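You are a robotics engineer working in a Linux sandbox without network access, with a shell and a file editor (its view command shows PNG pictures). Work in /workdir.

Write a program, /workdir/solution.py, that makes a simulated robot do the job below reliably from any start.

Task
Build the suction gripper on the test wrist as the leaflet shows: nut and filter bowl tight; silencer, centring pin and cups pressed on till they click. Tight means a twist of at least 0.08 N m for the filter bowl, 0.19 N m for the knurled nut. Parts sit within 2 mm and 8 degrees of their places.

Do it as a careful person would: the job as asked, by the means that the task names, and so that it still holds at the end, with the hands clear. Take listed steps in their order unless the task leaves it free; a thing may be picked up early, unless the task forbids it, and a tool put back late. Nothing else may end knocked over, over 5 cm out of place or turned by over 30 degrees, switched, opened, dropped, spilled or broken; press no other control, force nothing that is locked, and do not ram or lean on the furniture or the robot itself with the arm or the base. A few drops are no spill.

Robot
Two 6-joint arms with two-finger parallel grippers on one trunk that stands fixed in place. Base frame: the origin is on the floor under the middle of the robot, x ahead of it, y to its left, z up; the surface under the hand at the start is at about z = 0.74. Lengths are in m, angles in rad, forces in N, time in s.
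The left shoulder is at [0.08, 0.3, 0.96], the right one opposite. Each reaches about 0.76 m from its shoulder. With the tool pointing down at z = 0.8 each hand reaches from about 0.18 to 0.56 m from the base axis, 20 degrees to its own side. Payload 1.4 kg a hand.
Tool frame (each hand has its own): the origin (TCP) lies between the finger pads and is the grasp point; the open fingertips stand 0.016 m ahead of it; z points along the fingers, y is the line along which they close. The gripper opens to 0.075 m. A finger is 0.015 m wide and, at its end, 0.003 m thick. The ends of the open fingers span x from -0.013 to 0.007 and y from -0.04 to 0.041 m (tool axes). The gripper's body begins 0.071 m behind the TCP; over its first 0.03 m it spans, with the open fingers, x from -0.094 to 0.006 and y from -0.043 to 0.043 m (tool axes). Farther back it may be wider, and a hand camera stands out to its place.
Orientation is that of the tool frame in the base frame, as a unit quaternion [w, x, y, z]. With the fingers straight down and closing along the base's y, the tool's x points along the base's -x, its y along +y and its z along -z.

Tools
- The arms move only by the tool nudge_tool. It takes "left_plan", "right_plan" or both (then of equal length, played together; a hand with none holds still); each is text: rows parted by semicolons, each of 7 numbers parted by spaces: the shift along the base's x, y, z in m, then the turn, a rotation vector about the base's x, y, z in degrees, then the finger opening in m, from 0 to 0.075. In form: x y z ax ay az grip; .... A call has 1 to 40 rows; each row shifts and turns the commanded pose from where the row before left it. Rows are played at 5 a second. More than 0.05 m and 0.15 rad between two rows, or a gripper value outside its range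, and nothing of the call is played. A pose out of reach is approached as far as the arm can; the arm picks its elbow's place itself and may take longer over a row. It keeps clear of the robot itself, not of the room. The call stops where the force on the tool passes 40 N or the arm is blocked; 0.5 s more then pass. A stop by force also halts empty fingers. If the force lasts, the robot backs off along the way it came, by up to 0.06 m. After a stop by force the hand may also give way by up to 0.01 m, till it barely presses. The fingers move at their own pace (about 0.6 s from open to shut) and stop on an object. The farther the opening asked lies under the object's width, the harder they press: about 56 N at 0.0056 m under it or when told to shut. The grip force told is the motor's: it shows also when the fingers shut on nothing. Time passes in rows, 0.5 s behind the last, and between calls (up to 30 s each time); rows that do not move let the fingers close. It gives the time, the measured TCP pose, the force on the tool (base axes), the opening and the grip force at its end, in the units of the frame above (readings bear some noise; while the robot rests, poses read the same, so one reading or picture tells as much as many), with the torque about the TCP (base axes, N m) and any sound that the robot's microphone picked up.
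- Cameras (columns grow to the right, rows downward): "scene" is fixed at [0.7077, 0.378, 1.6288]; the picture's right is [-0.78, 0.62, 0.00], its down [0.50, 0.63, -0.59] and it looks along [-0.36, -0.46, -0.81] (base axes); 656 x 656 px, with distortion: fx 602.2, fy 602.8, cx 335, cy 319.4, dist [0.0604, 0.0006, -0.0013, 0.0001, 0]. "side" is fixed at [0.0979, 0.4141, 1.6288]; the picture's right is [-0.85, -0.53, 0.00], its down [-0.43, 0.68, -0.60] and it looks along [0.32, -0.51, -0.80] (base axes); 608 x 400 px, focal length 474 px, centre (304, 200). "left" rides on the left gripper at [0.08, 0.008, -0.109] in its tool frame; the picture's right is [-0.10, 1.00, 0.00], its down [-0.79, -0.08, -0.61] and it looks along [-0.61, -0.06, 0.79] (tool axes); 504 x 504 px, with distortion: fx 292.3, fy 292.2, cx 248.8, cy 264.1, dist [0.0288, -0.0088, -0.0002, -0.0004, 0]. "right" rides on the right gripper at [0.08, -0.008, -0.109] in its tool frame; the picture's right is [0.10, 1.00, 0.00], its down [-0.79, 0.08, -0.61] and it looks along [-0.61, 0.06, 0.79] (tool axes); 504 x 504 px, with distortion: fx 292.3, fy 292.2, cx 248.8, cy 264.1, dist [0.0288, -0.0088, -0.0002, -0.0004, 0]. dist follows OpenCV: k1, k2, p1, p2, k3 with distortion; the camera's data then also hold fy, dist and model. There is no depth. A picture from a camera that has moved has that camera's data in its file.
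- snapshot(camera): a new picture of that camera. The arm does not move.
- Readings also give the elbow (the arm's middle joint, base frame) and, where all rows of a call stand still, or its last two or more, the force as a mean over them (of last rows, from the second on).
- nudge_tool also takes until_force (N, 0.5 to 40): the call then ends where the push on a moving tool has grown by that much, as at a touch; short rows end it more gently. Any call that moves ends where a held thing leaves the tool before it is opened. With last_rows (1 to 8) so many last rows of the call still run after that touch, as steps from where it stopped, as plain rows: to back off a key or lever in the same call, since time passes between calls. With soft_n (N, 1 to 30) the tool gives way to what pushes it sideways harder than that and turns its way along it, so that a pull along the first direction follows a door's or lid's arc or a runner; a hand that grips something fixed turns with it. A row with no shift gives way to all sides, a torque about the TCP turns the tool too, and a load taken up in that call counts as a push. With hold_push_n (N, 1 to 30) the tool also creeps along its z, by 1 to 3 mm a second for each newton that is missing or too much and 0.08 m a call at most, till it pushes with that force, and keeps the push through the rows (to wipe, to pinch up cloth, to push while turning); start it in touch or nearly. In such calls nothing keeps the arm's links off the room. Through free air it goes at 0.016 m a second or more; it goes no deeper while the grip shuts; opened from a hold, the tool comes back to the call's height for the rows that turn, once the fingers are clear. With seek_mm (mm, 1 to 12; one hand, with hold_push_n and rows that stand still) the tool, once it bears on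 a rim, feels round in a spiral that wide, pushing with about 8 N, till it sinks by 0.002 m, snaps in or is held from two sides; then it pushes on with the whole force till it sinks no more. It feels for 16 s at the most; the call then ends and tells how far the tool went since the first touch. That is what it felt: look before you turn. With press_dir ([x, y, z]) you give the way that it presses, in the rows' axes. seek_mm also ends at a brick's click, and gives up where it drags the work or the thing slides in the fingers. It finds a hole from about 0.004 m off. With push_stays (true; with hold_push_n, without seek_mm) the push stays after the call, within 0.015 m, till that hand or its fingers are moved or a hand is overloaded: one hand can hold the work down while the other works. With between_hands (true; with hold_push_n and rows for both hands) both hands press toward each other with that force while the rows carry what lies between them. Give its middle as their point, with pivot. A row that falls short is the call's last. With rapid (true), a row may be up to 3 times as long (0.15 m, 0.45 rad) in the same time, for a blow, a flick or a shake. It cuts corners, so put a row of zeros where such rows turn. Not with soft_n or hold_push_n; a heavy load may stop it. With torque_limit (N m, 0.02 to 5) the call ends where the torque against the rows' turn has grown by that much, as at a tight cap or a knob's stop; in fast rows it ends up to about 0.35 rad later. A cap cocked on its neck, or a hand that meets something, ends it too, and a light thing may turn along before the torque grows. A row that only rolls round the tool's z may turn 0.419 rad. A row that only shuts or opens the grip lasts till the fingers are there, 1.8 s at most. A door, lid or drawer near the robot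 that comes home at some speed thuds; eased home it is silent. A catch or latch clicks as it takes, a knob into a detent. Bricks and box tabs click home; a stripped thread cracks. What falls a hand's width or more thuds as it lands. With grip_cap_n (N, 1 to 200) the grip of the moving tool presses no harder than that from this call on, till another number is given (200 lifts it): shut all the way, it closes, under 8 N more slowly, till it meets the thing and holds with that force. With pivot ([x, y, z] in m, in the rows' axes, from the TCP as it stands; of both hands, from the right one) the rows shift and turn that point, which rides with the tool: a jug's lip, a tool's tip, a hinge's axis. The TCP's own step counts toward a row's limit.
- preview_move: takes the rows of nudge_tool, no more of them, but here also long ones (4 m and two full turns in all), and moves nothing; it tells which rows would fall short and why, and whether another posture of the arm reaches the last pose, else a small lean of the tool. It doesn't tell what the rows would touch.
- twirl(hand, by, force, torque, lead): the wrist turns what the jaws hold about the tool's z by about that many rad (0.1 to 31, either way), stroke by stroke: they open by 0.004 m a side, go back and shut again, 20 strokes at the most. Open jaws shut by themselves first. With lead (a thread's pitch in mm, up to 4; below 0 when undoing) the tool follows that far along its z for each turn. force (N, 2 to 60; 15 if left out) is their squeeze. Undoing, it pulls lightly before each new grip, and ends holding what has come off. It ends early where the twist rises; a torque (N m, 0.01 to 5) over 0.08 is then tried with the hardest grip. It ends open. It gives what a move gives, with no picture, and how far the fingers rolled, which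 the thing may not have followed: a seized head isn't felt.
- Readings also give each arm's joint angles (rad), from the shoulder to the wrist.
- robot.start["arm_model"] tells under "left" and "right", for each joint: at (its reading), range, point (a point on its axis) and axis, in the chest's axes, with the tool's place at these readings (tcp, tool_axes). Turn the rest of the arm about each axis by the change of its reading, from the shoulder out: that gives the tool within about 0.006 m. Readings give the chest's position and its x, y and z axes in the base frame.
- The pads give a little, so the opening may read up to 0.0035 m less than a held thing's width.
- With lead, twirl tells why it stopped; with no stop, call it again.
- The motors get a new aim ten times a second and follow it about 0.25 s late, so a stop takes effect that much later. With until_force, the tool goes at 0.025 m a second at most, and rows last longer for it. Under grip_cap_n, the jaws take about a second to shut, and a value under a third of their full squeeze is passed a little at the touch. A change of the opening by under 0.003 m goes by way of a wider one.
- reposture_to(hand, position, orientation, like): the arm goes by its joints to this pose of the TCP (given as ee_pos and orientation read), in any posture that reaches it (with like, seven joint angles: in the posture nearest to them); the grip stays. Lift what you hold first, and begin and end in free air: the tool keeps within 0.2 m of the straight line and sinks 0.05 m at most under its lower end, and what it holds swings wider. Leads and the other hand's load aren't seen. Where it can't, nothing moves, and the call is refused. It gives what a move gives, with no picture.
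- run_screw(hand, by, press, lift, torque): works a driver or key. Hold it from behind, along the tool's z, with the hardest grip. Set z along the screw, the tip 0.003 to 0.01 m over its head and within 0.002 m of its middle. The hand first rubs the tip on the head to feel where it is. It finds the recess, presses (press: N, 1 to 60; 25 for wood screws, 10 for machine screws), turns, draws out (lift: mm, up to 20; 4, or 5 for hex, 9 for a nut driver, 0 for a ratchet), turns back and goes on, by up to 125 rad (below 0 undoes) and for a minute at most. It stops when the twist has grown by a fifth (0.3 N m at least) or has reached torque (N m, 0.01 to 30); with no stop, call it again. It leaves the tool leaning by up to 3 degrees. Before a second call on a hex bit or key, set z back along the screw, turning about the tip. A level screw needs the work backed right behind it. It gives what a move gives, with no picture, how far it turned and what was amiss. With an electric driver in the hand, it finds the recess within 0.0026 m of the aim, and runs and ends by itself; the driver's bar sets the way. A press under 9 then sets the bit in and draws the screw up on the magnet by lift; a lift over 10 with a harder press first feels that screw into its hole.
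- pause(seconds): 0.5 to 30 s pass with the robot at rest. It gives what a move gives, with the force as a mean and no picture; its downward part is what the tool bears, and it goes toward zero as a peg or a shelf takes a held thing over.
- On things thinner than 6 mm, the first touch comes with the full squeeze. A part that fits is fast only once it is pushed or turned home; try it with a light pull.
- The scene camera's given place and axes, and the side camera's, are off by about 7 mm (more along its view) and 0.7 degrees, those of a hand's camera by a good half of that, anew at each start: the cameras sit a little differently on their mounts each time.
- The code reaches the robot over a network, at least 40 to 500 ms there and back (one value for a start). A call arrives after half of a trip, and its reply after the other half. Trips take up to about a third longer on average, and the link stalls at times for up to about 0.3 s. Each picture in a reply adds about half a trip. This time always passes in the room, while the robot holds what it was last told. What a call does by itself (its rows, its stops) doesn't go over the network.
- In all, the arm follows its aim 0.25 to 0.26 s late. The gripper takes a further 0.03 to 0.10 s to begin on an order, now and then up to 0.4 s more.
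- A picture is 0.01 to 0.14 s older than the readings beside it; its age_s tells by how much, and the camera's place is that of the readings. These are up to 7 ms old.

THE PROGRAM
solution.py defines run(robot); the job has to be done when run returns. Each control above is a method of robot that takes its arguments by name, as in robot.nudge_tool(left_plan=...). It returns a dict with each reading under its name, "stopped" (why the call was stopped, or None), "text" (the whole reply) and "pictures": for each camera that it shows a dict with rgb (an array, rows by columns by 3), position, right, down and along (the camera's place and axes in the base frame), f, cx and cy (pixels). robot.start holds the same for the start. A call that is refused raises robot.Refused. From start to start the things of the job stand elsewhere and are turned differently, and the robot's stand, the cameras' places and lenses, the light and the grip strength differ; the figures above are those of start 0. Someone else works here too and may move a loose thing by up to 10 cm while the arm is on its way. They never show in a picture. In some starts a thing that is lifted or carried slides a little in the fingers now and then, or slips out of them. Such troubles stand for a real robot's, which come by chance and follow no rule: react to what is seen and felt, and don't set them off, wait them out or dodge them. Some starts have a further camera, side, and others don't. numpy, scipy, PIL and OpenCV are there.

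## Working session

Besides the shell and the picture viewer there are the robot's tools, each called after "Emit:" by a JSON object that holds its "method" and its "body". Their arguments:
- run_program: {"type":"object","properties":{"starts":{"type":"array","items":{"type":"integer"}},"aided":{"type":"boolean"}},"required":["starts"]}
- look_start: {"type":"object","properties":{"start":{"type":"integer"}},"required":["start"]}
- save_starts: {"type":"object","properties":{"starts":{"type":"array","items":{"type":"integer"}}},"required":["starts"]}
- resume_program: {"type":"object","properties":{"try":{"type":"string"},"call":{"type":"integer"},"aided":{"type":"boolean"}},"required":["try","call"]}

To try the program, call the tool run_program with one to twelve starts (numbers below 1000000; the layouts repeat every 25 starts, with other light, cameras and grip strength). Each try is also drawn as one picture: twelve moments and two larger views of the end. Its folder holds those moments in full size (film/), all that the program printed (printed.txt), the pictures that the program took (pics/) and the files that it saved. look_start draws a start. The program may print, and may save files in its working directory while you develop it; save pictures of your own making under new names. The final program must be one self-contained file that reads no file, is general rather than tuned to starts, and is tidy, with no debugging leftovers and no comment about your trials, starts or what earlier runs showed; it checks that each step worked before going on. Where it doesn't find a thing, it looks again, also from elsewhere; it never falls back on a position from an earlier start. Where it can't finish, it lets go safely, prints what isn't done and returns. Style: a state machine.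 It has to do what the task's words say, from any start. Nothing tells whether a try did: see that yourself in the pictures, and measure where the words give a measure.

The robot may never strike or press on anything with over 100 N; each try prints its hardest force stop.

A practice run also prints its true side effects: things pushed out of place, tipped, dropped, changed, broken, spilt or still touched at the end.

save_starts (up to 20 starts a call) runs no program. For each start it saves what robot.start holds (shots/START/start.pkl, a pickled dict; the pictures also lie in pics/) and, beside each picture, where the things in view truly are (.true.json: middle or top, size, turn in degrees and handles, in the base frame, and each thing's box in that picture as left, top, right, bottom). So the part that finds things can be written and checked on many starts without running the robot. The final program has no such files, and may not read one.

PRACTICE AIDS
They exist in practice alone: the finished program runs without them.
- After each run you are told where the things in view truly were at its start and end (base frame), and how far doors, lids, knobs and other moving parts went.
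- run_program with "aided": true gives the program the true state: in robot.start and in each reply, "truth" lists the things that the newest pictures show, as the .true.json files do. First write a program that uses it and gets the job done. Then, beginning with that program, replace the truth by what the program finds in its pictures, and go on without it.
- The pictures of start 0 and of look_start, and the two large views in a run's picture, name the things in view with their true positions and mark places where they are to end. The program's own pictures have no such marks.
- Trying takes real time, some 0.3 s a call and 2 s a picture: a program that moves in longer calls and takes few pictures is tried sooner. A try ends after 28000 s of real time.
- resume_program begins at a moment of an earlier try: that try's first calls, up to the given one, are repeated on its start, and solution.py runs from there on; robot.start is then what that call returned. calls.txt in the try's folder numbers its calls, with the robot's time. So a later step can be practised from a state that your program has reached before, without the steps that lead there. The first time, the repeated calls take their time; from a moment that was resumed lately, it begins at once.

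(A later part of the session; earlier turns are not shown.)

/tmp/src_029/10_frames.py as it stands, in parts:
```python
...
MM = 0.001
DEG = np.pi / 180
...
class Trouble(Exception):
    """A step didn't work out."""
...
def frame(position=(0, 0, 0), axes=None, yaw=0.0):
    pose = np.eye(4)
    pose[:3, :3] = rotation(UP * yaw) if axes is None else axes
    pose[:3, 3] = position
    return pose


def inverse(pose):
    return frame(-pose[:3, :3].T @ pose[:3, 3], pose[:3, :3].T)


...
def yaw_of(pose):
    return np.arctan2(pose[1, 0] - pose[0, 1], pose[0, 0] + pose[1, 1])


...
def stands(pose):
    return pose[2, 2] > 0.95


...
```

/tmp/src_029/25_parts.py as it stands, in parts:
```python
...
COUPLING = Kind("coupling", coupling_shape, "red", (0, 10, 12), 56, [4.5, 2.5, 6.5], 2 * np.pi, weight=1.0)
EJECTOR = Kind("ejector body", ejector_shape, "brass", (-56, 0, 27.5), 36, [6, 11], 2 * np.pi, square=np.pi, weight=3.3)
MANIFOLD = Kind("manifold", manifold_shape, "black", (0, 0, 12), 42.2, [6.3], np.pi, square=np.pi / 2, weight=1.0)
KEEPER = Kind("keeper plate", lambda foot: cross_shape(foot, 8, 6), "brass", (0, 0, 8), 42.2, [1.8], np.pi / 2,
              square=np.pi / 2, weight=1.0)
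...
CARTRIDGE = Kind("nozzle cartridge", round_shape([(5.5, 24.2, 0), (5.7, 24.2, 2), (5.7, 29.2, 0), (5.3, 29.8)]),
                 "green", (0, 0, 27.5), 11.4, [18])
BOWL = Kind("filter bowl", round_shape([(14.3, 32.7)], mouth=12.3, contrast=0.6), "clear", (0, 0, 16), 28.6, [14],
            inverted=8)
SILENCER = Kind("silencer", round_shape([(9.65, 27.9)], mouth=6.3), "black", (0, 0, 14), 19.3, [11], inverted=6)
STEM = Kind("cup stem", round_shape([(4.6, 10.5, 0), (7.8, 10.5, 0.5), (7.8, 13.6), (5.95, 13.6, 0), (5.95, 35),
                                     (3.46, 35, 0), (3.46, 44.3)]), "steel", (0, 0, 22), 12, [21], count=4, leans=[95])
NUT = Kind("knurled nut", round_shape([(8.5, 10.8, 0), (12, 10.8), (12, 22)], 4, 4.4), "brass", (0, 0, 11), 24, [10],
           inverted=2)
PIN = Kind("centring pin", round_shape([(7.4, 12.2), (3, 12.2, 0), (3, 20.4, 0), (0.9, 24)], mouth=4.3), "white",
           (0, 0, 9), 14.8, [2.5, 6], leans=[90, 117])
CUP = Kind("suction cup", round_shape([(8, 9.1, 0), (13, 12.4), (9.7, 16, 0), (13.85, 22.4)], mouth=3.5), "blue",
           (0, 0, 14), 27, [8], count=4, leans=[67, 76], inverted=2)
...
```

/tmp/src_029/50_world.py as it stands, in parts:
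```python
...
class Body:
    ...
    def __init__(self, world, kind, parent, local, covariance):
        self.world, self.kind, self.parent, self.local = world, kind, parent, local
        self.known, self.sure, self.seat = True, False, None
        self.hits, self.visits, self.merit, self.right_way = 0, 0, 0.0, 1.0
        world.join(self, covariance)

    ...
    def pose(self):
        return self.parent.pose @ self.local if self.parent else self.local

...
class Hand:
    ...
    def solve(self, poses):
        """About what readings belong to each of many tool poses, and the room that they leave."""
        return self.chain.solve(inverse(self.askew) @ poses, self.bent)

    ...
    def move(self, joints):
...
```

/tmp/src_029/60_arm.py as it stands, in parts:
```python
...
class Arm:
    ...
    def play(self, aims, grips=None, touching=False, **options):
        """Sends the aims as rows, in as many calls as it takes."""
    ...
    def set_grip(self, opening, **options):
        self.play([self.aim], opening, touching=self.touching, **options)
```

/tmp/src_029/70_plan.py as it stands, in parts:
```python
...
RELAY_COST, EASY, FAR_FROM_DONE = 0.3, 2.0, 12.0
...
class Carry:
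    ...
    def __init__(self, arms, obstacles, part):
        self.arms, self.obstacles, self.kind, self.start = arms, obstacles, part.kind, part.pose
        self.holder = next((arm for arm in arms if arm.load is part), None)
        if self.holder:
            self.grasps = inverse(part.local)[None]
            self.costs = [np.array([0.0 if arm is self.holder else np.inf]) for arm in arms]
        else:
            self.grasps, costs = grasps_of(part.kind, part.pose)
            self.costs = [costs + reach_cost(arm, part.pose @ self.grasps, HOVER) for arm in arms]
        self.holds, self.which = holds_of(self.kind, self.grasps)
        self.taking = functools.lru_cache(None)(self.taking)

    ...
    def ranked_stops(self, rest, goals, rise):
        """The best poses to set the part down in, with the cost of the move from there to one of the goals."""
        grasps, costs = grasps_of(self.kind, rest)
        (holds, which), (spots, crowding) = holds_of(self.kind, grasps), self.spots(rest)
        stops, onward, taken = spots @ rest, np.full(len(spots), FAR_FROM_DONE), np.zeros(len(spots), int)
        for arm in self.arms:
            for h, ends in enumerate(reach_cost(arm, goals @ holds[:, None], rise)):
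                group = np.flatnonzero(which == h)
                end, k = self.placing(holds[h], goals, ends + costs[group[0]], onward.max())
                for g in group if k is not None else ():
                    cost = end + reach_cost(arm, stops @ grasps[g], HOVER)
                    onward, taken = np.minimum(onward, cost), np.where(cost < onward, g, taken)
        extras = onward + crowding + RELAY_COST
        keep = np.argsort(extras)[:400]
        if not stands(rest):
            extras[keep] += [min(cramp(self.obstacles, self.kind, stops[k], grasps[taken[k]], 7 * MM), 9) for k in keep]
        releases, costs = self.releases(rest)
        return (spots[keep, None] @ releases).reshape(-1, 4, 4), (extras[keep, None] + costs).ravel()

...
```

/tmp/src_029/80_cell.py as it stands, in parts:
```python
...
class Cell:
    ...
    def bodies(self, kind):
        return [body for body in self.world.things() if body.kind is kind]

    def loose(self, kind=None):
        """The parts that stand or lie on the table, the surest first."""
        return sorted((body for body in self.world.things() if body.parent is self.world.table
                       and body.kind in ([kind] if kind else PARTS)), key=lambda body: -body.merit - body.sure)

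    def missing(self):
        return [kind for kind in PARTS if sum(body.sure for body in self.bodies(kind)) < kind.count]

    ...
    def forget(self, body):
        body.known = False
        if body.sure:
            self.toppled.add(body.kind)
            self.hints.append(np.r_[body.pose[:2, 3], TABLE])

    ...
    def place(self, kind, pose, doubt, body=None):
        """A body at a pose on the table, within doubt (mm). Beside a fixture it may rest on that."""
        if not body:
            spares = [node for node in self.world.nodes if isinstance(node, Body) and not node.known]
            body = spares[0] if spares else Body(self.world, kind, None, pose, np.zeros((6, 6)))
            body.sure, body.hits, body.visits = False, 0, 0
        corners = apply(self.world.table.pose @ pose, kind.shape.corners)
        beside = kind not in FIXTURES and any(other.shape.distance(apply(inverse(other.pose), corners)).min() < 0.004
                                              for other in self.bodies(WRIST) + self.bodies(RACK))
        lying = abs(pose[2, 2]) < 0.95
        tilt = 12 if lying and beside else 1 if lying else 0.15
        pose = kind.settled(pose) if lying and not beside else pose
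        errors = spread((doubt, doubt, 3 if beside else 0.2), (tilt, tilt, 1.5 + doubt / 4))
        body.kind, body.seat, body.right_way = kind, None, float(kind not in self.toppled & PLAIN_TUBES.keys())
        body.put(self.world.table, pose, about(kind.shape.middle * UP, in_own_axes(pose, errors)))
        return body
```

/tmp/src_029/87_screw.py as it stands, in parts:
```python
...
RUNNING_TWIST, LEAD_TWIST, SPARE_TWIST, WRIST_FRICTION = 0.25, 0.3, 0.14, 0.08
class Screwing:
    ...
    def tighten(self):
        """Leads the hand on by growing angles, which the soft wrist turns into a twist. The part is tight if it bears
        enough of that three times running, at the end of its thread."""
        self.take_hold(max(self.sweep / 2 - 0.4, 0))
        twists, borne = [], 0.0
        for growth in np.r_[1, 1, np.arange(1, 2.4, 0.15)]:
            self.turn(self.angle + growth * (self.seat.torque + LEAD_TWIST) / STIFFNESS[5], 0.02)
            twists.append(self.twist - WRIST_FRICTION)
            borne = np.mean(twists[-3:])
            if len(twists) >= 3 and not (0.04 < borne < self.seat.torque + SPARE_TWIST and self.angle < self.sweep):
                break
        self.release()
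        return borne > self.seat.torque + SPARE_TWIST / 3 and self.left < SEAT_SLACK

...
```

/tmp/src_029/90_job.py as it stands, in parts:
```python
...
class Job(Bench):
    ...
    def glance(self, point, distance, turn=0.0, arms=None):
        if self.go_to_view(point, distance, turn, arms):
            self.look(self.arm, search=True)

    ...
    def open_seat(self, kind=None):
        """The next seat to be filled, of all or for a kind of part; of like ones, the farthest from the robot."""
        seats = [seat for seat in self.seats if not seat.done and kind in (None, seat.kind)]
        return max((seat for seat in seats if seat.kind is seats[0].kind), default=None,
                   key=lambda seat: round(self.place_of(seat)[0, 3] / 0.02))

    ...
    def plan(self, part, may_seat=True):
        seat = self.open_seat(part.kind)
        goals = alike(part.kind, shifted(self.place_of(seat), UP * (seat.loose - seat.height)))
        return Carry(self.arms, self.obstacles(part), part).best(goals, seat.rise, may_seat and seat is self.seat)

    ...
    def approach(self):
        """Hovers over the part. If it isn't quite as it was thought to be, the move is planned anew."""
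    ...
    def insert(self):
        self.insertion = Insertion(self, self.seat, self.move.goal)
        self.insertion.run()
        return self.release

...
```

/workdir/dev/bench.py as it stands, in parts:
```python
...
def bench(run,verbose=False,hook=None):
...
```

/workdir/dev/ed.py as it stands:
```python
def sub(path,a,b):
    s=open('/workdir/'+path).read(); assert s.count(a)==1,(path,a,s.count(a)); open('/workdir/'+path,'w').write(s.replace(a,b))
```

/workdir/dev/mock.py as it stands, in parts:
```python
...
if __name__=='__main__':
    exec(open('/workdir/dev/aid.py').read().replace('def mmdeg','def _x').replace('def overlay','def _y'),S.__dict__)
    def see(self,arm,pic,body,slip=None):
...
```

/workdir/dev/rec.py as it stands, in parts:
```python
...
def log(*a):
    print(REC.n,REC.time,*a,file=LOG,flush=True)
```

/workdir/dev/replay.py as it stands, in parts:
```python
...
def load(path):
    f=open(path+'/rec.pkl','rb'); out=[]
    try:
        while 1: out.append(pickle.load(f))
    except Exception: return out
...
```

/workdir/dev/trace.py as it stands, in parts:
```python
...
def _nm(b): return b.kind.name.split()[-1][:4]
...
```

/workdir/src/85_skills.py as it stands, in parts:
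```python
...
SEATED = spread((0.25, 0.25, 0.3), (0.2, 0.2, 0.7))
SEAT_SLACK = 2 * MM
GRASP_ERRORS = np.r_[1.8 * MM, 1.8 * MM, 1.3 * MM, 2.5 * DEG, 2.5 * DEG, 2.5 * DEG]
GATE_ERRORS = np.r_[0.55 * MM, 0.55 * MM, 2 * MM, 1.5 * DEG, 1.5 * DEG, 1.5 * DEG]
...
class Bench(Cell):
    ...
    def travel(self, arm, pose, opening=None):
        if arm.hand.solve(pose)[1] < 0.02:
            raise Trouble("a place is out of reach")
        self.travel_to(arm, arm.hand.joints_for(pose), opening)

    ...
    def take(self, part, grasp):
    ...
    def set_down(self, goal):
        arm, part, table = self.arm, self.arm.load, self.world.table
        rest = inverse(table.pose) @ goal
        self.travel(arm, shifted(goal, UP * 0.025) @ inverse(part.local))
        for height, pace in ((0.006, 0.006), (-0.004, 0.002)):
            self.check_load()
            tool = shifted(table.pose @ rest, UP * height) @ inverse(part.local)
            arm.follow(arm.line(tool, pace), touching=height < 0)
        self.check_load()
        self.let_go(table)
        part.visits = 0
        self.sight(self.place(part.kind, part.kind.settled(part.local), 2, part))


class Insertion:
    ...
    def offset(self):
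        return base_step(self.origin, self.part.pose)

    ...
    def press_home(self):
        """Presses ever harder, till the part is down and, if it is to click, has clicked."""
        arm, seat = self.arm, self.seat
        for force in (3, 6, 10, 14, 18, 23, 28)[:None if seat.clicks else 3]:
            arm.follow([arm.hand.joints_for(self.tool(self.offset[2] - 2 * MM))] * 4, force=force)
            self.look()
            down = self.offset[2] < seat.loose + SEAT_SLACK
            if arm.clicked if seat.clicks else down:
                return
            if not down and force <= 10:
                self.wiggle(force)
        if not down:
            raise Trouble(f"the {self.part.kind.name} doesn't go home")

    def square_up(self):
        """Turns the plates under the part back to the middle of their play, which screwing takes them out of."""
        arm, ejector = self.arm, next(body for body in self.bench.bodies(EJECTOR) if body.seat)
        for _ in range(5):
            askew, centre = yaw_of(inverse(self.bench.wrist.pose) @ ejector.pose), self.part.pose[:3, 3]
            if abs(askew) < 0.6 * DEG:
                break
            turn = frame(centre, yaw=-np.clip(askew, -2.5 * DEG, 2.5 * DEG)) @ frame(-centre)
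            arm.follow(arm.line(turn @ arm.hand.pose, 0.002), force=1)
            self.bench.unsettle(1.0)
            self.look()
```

```bash
cd /workdir; export OMP_NUM_THREADS=1 OPENBLAS_NUM_THREADS=1; python - <<'E'
import sys; sys.path.insert(0,'/workdir/dev')
from ed import sub
f='src/85_skills.py'
sub(f,'''        """Presses ever harder, till the part is down and, if it is to click, has clicked."""''',
'''        """Presses ever harder, till the part is down and, if it is to click, has clicked. One that is held a little
        askew settles once it is let go."""''')
sub(f,'''        if not down:
            raise Trouble(f"the {self.part.kind.name} doesn't go home")
''','''        if self.offset[2] > seat.loose + SEAT_SLACK * (1 if seat.clicks else 2):
            raise Trouble(f"the {self.part.kind.name} doesn't go home")
''')
sub(f,'''        """Turns the plates under the part back to the middle of their play, which screwing takes them out of."""
        arm, ejector = self.arm, next(body for body in self.bench.bodies(EJECTOR) if body.seat)
        for _ in range(5):
            askew, centre = yaw_of(inverse(self.bench.wrist.pose) @ ejector.pose), self.part.pose[:3, 3]
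            if abs(askew) < 0.6 * DEG:
                break
            turn = frame(centre, yaw=-np.clip(askew, -2.5 * DEG, 2.5 * DEG)) @ frame(-centre)
''','''        """Screwing drags the plates round within their play. This turns them back, by what the nut will take more."""
        arm, ejector = self.arm, next(body for body in self.bench.bodies(EJECTOR) if body.seat)
        for _ in range(4):
            askew, centre = yaw_of(inverse(self.bench.wrist.pose) @ ejector.pose) - NUT_DRAG, self.part.pose[:3, 3]
            if abs(askew) < SQUARE_SLACK:
                break
            turn = frame(centre, yaw=-np.clip(askew, -2.5 * DEG, 2.5 * DEG)) @ frame(-centre)
''')
sub(f,'''SEAT_SLACK = 2 * MM
''','''SEAT_SLACK, SQUARE_SLACK, NUT_DRAG = 2 * MM, 0.9 * DEG, 0.6 * DEG
''')
sub(f,'''        part.visits = 0
''','''        part.visits, part.relays = 0, part.relays + 1
''')
sub('src/50_world.py','''self.hits, self.visits, self.merit, self.right_way = 0, 0, 0.0, 1.0''','''self.hits, self.visits, self.relays, self.merit, self.right_way = 0, 0, 0, 0.0, 1.0''')
sub('src/80_cell.py','''body.sure, body.hits, body.visits = False, 0, 0''','''body.sure, body.hits, body.visits, body.relays = False, 0, 0, 0''')
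f='src/70_plan.py'
sub(f,'''        self.holder = next(''','''        self.relay_cost = RELAY_COST * (1 + part.relays ** 2)
        self.holder = next(''')
sub(f,'''        extras = onward + crowding + RELAY_COST''','''        extras = onward + crowding + self.relay_cost''')
f='src/87_screw.py'
sub(f,'''np.r_[1, 1, np.arange(1, 2.4, 0.15)]''','''np.r_[1, 1, np.arange(1, 3.1, 0.2)]''')
sub(f,'''self.seat.torque + SPARE_TWIST / 3''','''self.seat.torque + SPARE_TWIST / 2''')
E
cat > dev/drops4.py <<'E'
CAP=560
class Job(Job):
    """experiment: drop parts beside the test wrist and look at them"""
    def choose(self):
        d=self.__dict__
        rng=d.setdefault('rng',np.random.default_rng(int(abs(self.robot.start['truth'][0]['centre'][0]*1000+self.robot.start['truth'][1]['yaw']))))
        if 'todo' not in d:
            self.built=self.wrist.pose[1,3]>-0.08
            self.todo=[MANIFOLD,KEEPER]*4+[STEM,NUT,CUP,BOWL,SILENCER,PIN,STEM,CUP] if self.built else [COUPLING,EJECTOR,MANIFOLD,KEEPER]*4+[STEM,NUT,CUP,CARTRIDGE]
        if self.built and not self.seats[1].done: return super().choose()
        self.setbacks=self.attempts=0; self.early=[]
        if not self.todo: return None
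        ps=[p for p in self.loose(self.todo.pop(0)) if stands(p.pose) and p.sure]
        if not ps: return self.choose
        part=self.part=min(ps,key=lambda p:abs(p.pose[0,3]-.42)); self.seat=self.open_seat(part.kind)
        self.move=self.plan(part)
        if not self.move.arm: return self.choose
        self.approach(); self.take(part,self.move.grasp); arm=self.arm
        W=self.wrist.pose[:3,3]
        for _ in range(30):
            a=rng.uniform(np.pi*.5,np.pi*1.5); r=rng.uniform(.04,.11)
            goal=frame(W+(r*np.cos(a),r*np.sin(a),.17),part.pose[:3,:3])@inverse(part.local)
            if arm.hand.solve(goal)[1]>.08: break
        with contextlib.suppress(Trouble): self.travel(arm,goal)
        at=(part.pose[:3,3]-W).round(3).tolist()
        arm.set_grip(min(part.kind.width+.004,.075)); arm.set_grip(0.0)
        self.forget(part); arm.load=self.part=None; self.hints=[]; self.unseen=.05
        for turn,off in ((0,0),(.6,.03),(-.6,-.03)): self.glance(W+(-.07,off,0),.28,turn)
        T=[t for t in REC.truth if t['name']==part.kind.name]
        log('===== RESULT',_nm(part),'from',at,'found',part.kind not in self.missing(),[((np.array(t['centre'])-W)*1000).round().astype(int).tolist()+[t['tilt']] for t in sorted(T,key=lambda t:np.linalg.norm(t['centre']-W))[:2]])
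        self.unseen=0.0
        return self.choose
E
python build.py dev/trace.py; timeout 500 python dev/mock.py 1 | tail -3; python build.py dev/trace.py dev/drops4.py; python - <<'E'
import pickle
for k in range(25):
    import json,glob
    T=json.load(open(glob.glob(f'shots/{k}/pics/*scene.true.json')[0]))
    T=T if isinstance(T,list) else list(T.values())[0]
    ys=[t.get('centre',t.get('middle'))[1] for t in T]; print(k,round((min(ys)+max(ys))/2,2),end=' | ')
E
```

```text
The suction gripper is built.
calls 769 sim 1155.2 cpu 59Traceback (most recent call last):
  File "<stdin>", line 6, in <module>
TypeError: 'float' object is not iterable
```

```bash
cd /workdir && ls && wc -l src/*.py && cat dev/drops4.py
```

```text
ba0.pkl
ba0.py
ba1.pkl
ba1.py
ba2.log
ba2.pkl
build.py
build_dev.py
cal0.py
cams.pkl
core.py
dev
fing.py
finger.pkl
geo.py
geomodel.py
pics
resume.txt
runs
shots
show_ba.py
solution.py
src
start0
survey.py
t1.py
util.py
v
views.pkl
x_views.py
xlib.py
    13 src/00_head.py
    94 src/10_frames.py
   118 src/20_shape.py
   158 src/25_parts.py
   217 src/30_picture.py
   149 src/35_search.py
   100 src/40_kinematics.py
   199 src/50_world.py
   224 src/60_arm.py
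   319 src/70_plan.py
    37 src/75_seats.py
   179 src/80_cell.py
   320 src/85_skills.py
   124 src/87_screw.py
   259 src/90_job.py
  2510 total
CAP=560
class Job(Job):
    """experiment: drop parts beside the test wrist and look at them"""
    def choose(self):
        d=self.__dict__
        rng=d.setdefault('rng',np.random.default_rng(int(abs(self.robot.start['truth'][0]['centre'][0]*1000+self.robot.start['truth'][1]['yaw']))))
        if 'todo' not in d:
            self.built=self.wrist.pose[1,3]>-0.08
            self.todo=[MANIFOLD,KEEPER]*4+[STEM,NUT,CUP,BOWL,SILENCER,PIN,STEM,CUP] if self.built else [COUPLING,EJECTOR,MANIFOLD,KEEPER]*4+[STEM,NUT,CUP,CARTRIDGE]
        if self.built and not self.seats[1].done: return super().choose()
        self.setbacks=self.attempts=0; self.early=[]
        if not self.todo: return None
        ps=[p for p in self.loose(self.todo.pop(0)) if stands(p.pose) and p.sure]
        if not ps: return self.choose
        part=self.part=min(ps,key=lambda p:abs(p.pose[0,3]-.42)); self.seat=self.open_seat(part.kind)
        self.move=self.plan(part)
        if not self.move.arm: return self.choose
        self.approach(); self.take(part,self.move.grasp); arm=self.arm
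        W=self.wrist.pose[:3,3]
        for _ in range(30):
            a=rng.uniform(np.pi*.5,np.pi*1.5); r=rng.uniform(.04,.11)
            goal=frame(W+(r*np.cos(a),r*np.sin(a),.17),part.pose[:3,:3])@inverse(part.local)
            if arm.hand.solve(goal)[1]>.08: break
        with contextlib.suppress(Trouble): self.travel(arm,goal)
        at=(part.pose[:3,3]-W).round(3).tolist()
        arm.set_grip(min(part.kind.width+.004,.075)); arm.set_grip(0.0)
        self.forget(part); arm.load=self.part=None; self.hints=[]; self.unseen=.05
        for turn,off in ((0,0),(.6,.03),(-.6,-.03)): self.glance(W+(-.07,off,0),.28,turn)
        T=[t for t in REC.truth if t['name']==part.kind.name]
        log('===== RESULT',_nm(part),'from',at,'found',part.kind not in self.missing(),[((np.array(t['centre'])-W)*1000).round().astype(int).tolist()+[t['tilt']] for t in sorted(T,key=lambda t:np.linalg.norm(t['centre']-W))[:2]])
        self.unseen=0.0
        return self.choose
```

Emit:
{"method": "run_program", "body": {"starts": [17,8,21], "aided": true}}

```text
start 17: the program ran to its end; ended at 566 s after 327 calls; force stops 0; side effects: none; picture: runs/031_start17/film.png
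truly, at the start (base frame, m): coupling middle [0.315, 0.222, 0.749], turned -20.0 degrees; ejector body middle [0.477, 0.134, 0.762], turned -153.0 degrees; nozzle cartridge middle [0.33, -0.247, 0.755], turned -167.0 degrees; filter element middle [0.252, -0.013, 0.75], turned 148.0 degrees; manifold middle [0.391, 0.022, 0.746], turned 170.0 degrees; keeper plate middle [0.456, 0.274, 0.744], turned 175.0 degrees; cup stem middle [0.443, -0.309, 0.762], turned 166.0 degrees; cup stem middle [0.381, -0.186, 0.762], turned -144.0 degrees; cup stem middle [0.463, -0.163, 0.762], turned -88.0 degrees; cup stem middle [0.304, -0.31, 0.762], turned -39.0 degrees; silencer middle [0.458, -0.208, 0.754], turned 19.0 degrees; filter bowl middle [0.618, -0.14, 0.757], turned 6.0 degrees; knurled nut middle [0.598, 0.066, 0.751], turned 179.0 degrees; centring pin middle [0.656, -0.281, 0.752], turned -34.0 degrees; suction cup middle [0.328, -0.172, 0.751], turned 85.0 degrees; suction cup middle [0.287, -0.255, 0.751], turned -12.0 degrees
truly, at the end (base frame, m): coupling middle [0.493, -0.003, 0.805], turned -89.0 degrees; ejector body middle [0.493, -0.003, 0.829], turned -90.0 degrees; nozzle cartridge middle [0.33, -0.247, 0.755], turned -167.0 degrees; filter element middle [0.252, -0.013, 0.75], turned 148.0 degrees; manifold middle [0.408, -0.058, 0.75], turned -117.0 degrees; keeper plate middle [0.467, 0.272, 0.744], turned 175.0 degrees; cup stem middle [0.36, 0.065, 0.747], turned -44.0 degrees; cup stem middle [0.498, 0.169, 0.747], turned 66.0 degrees; cup stem middle [0.463, -0.163, 0.762], turned -88.0 degrees; cup stem middle [0.304, -0.31, 0.762], turned -39.0 degrees; silencer middle [0.485, -0.062, 0.843], turned 19.0 degrees; filter bowl middle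 [0.399, 0.074, 0.755], turned 115.0 degrees; knurled nut middle [0.392, 0.106, 0.751], turned -69.0 degrees; centring pin middle [0.458, -0.036, 0.76], turned -87.0 degrees; suction cup middle [0.377, 0.001, 0.753], turned -152.0 degrees; suction cup middle [0.374, -0.04, 0.757], turned -165.0 degrees
calls 327 sim 566.3 cpu 122

start 8: the program ran to its end; ended at 586 s after 298 calls; force stops 0; side effects: none; picture: runs/031_start8/film.png
truly, at the start (base frame, m): coupling middle [0.295, 0.145, 0.749], turned -125.0 degrees; ejector body middle [0.467, 0.1, 0.762], turned -53.0 degrees; nozzle cartridge middle [0.286, -0.441, 0.755], turned 179.0 degrees; filter element middle [0.581, -0.439, 0.75], turned 134.0 degrees; manifold middle [0.345, 0.032, 0.746], turned 177.0 degrees; keeper plate middle [0.313, -0.069, 0.744], turned -154.0 degrees; cup stem middle [0.402, -0.462, 0.762], turned 55.0 degrees; cup stem middle [0.315, -0.373, 0.762], turned -11.0 degrees; cup stem middle [0.337, -0.247, 0.762], turned -1.0 degrees; cup stem middle [0.581, -0.271, 0.762], turned -14.0 degrees; silencer middle [0.39, -0.035, 0.754], turned 153.0 degrees; filter bowl middle [0.49, -0.09, 0.757], turned -165.0 degrees; knurled nut middle [0.456, -0.345, 0.751], turned -52.0 degrees; centring pin middle [0.264, -0.251, 0.752], turned 87.0 degrees; suction cup middle [0.344, -0.157, 0.751], turned -137.0 degrees; suction cup middle [0.263, -0.183, 0.751], turned -45.0 degrees
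truly, at the end (base frame, m): coupling middle [0.299, 0.143, 0.749], turned -125.0 degrees; ejector body middle [0.462, 0.107, 0.762], turned -55.0 degrees; nozzle cartridge middle [0.484, -0.117, 0.755], turned -144.0 degrees; filter element middle [0.581, -0.439, 0.75], turned 134.0 degrees; manifold middle [0.512, -0.127, 0.751], turned 79.0 degrees; keeper plate middle [0.426, -0.256, 0.749], turned -176.0 degrees; cup stem middle [0.499, -0.162, 0.755], turned 94.0 degrees; cup stem middle [0.315, -0.373, 0.762], turned -11.0 degrees; cup stem middle [0.337, -0.247, 0.762], turned -1.0 degrees; cup stem middle [0.581, -0.271, 0.762], turned -14.0 degrees; silencer middle [0.39, -0.035, 0.754], turned 153.0 degrees; filter bowl middle [0.507, -0.075, 0.757], turned -167.0 degrees; knurled nut middle [0.406, -0.171, 0.753], turned 17.0 degrees; centring pin middle [0.264, -0.251, 0.752], turned 87.0 degrees; suction cup middle [0.344, -0.157, 0.751], turned -137.0 degrees; suction cup middle [0.263, -0.183, 0.751], turned -45.0 degrees
calls 298 sim 585.7 cpu 142

start 21: the program ran to its end; ended at 539 s after 252 calls; force stops 0; side effects: vg cup0 on the floor; vg manifold was dropped, not set down; vg keeper was dropped, not set down; vg nut was dropped, not set down; vg coupling was dropped, not set down; vg body was dropped, not set down; picture: runs/031_start21/film.png
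truly, at the start (base frame, m): coupling middle [0.35, -0.099, 0.749], turned -78.0 degrees; ejector body middle [0.292, -0.194, 0.762], turned -175.0 degrees; nozzle cartridge middle [0.468, -0.31, 0.755], turned -53.0 degrees; filter element middle [0.54, -0.089, 0.75], turned -61.0 degrees; manifold middle [0.34, 0.089, 0.746], turned -45.0 degrees; keeper plate middle [0.541, -0.014, 0.744], turned 85.0 degrees; cup stem middle [0.37, -0.46, 0.762], turned -21.0 degrees; cup stem middle [0.269, -0.439, 0.762], turned -7.0 degrees; cup stem middle [0.594, -0.497, 0.762], turned 144.0 degrees; cup stem middle [0.258, -0.255, 0.762], turned -94.0 degrees; silencer middle [0.463, -0.47, 0.754], turned -6.0 degrees; filter bowl middle [0.61, -0.433, 0.757], turned -87.0 degrees; knurled nut middle [0.604, -0.133, 0.751], turned 109.0 degrees; centring pin middle [0.373, -0.363, 0.752], turned 77.0 degrees; suction cup middle [0.439, -0.11, 0.751], turned 70.0 degrees; suction cup middle [0.386, -0.272, 0.751], turned 33.0 degrees
truly, at the end (base frame, m): coupling middle [0.43, -0.22, 0.75], turned -90.0 degrees; ejector body middle [0.479, -0.095, 0.762], turned -177.0 degrees; nozzle cartridge middle [0.491, -0.317, 0.746], turned 174.0 degrees; filter element middle [0.67, -0.385, 0.747], turned 173.0 degrees; manifold middle [0.487, -0.132, 0.764], turned -72.0 degrees; keeper plate middle [0.407, -0.18, 0.755], turned -27.0 degrees; cup stem middle [0.412, -0.308, 0.747], turned -6.0 degrees; cup stem middle [0.269, -0.439, 0.762], turned -7.0 degrees; cup stem middle [0.594, -0.497, 0.762], turned 144.0 degrees; cup stem middle [0.258, -0.255, 0.762], turned -94.0 degrees; silencer middle [0.463, -0.47, 0.754], turned -6.0 degrees; filter bowl middle [0.611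, -0.434, 0.757], turned -89.0 degrees; knurled nut middle [0.468, -0.302, 0.751], turned 109.0 degrees; centring pin middle [0.373, -0.363, 0.752], turned 77.0 degrees; suction cup middle [0.493, -0.279, 0.751], turned -93.0 degrees; suction cup middle [0.607, -0.328, 0.751], turned -4.0 degrees
calls 252 sim 538.8 cpu 96
```

```bash
cd /workdir && for s in 17 8 21; do echo == $s; grep RESULT runs/031_start$s/log.txt | cut -c1-200; done
```

```text
== 17
151 252.0 ===== RESULT mani from [-0.085, -0.043, 0.173] found True [[-79, -61, 11, 174]]
192 320.7 ===== RESULT mani from [-0.077, -0.028, 0.172] found True [[-85, -55, 11, 174]]
213 357.2 ===== RESULT nut from [-0.06, 0.08, 0.166] found True [[-100, 109, 12, 180]]
234 396.2 ===== RESULT cup from [-0.067, 0.002, 0.173] found True [[-67, 2, 12, 0], [-206, -252, 12, 0]]
252 429.0 ===== RESULT bowl from [-0.056, 0.017, 0.166] found True [[-73, 32, 16, 90]]
270 459.1 ===== RESULT sile from [-0.008, -0.059, 0.172] found False [[-8, -59, 104, 0]]
290 493.7 ===== RESULT pin from [-0.034, -0.032, 0.177] found False [[-35, -33, 21, 0]]
309 530.3 ===== RESULT bowl from [-0.059, 0.018, 0.173] found True [[-94, 77, 16, 90]]
327 566.3 ===== RESULT cup from [-0.069, -0.038, 0.172] found False [[-116, 4, 14, 85], [-119, -37, 18, 140]]
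== 8
94 171.5 ===== RESULT coup from [-0.195, 0.345, 0.033] found False [[-195, 346, 10, 0]]
117 210.6 ===== RESULT body from [-0.029, 0.304, 0.023] found False [[-27, 308, 23, 0]]
135 246.1 ===== RESULT mani from [-0.054, -0.04, 0.169] found True [[-129, -71, 7, 180]]
156 282.0 ===== RESULT plat from [-0.076, -0.03, 0.171] found True [[-69, -49, 16, 3]]
179 329.0 ===== RESULT coup from [-0.194, 0.346, 0.032] found False [[-195, 346, 10, 0]]
204 372.6 ===== RESULT body from [-0.029, 0.313, 0.019] found False [[-31, 311, 23, 0]]
222 414.6 ===== RESULT mani from [-0.034, 0.097, 0.174] found False [[19, 75, 12, 8]]
241 454.6 ===== RESULT stem from [-0.004, 0.048, 0.168] found False [[8, 41, 20, 74], [88, -67, 23, 0]]
262 501.3 ===== RESULT mani from [-0.081, 0.015, 0.171] found False [[19, 75, 12, 8]]
280 543.1 ===== RESULT cup from [-0.052, 0.092, 0.168] found True [[-149, 47, 12, 0], [-230, 21, 12, 0]]
298 585.7 ===== RESULT cart from [-0.003, 0.043, 0.172] found False [[-9, 87, 16, 180]]
== 21
91 183.9 ===== RESULT coup from [-0.076, -0.013, 0.169] found False [[-63, -23, 11, 165]]
109 222.8 ===== RESULT body from [-0.009, 0.042, 0.171] found False [[-15, 107, 23, 0]]
130 265.4 ===== RESULT mani from [-0.018, 0.059, 0.174] found False [[-17, 78, 30, 23]]
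148 305.1 ===== RESULT plat from [-0.032, -0.044, 0.168] found True [[-46, -171, 5, 180]]
176 367.9 ===== RESULT cart from [-0.046, 0.044, 0.169] found True [[-5, -112, 7, 90]]
215 451.7 ===== RESULT stem from [-0.074, -0.058, 0.171] found True [[-82, -105, 8, 95], [-236, -52, 23, 0]]
234 498.1 ===== RESULT nut from [-0.024, -0.099, 0.169] found True [[-26, -99, 12, 0]]
252 538.8 ===== RESULT cup from [-0.016, -0.082, 0.167] found False [[-1, -76, 12, 180], [126, 1048, -726, 85]]
```

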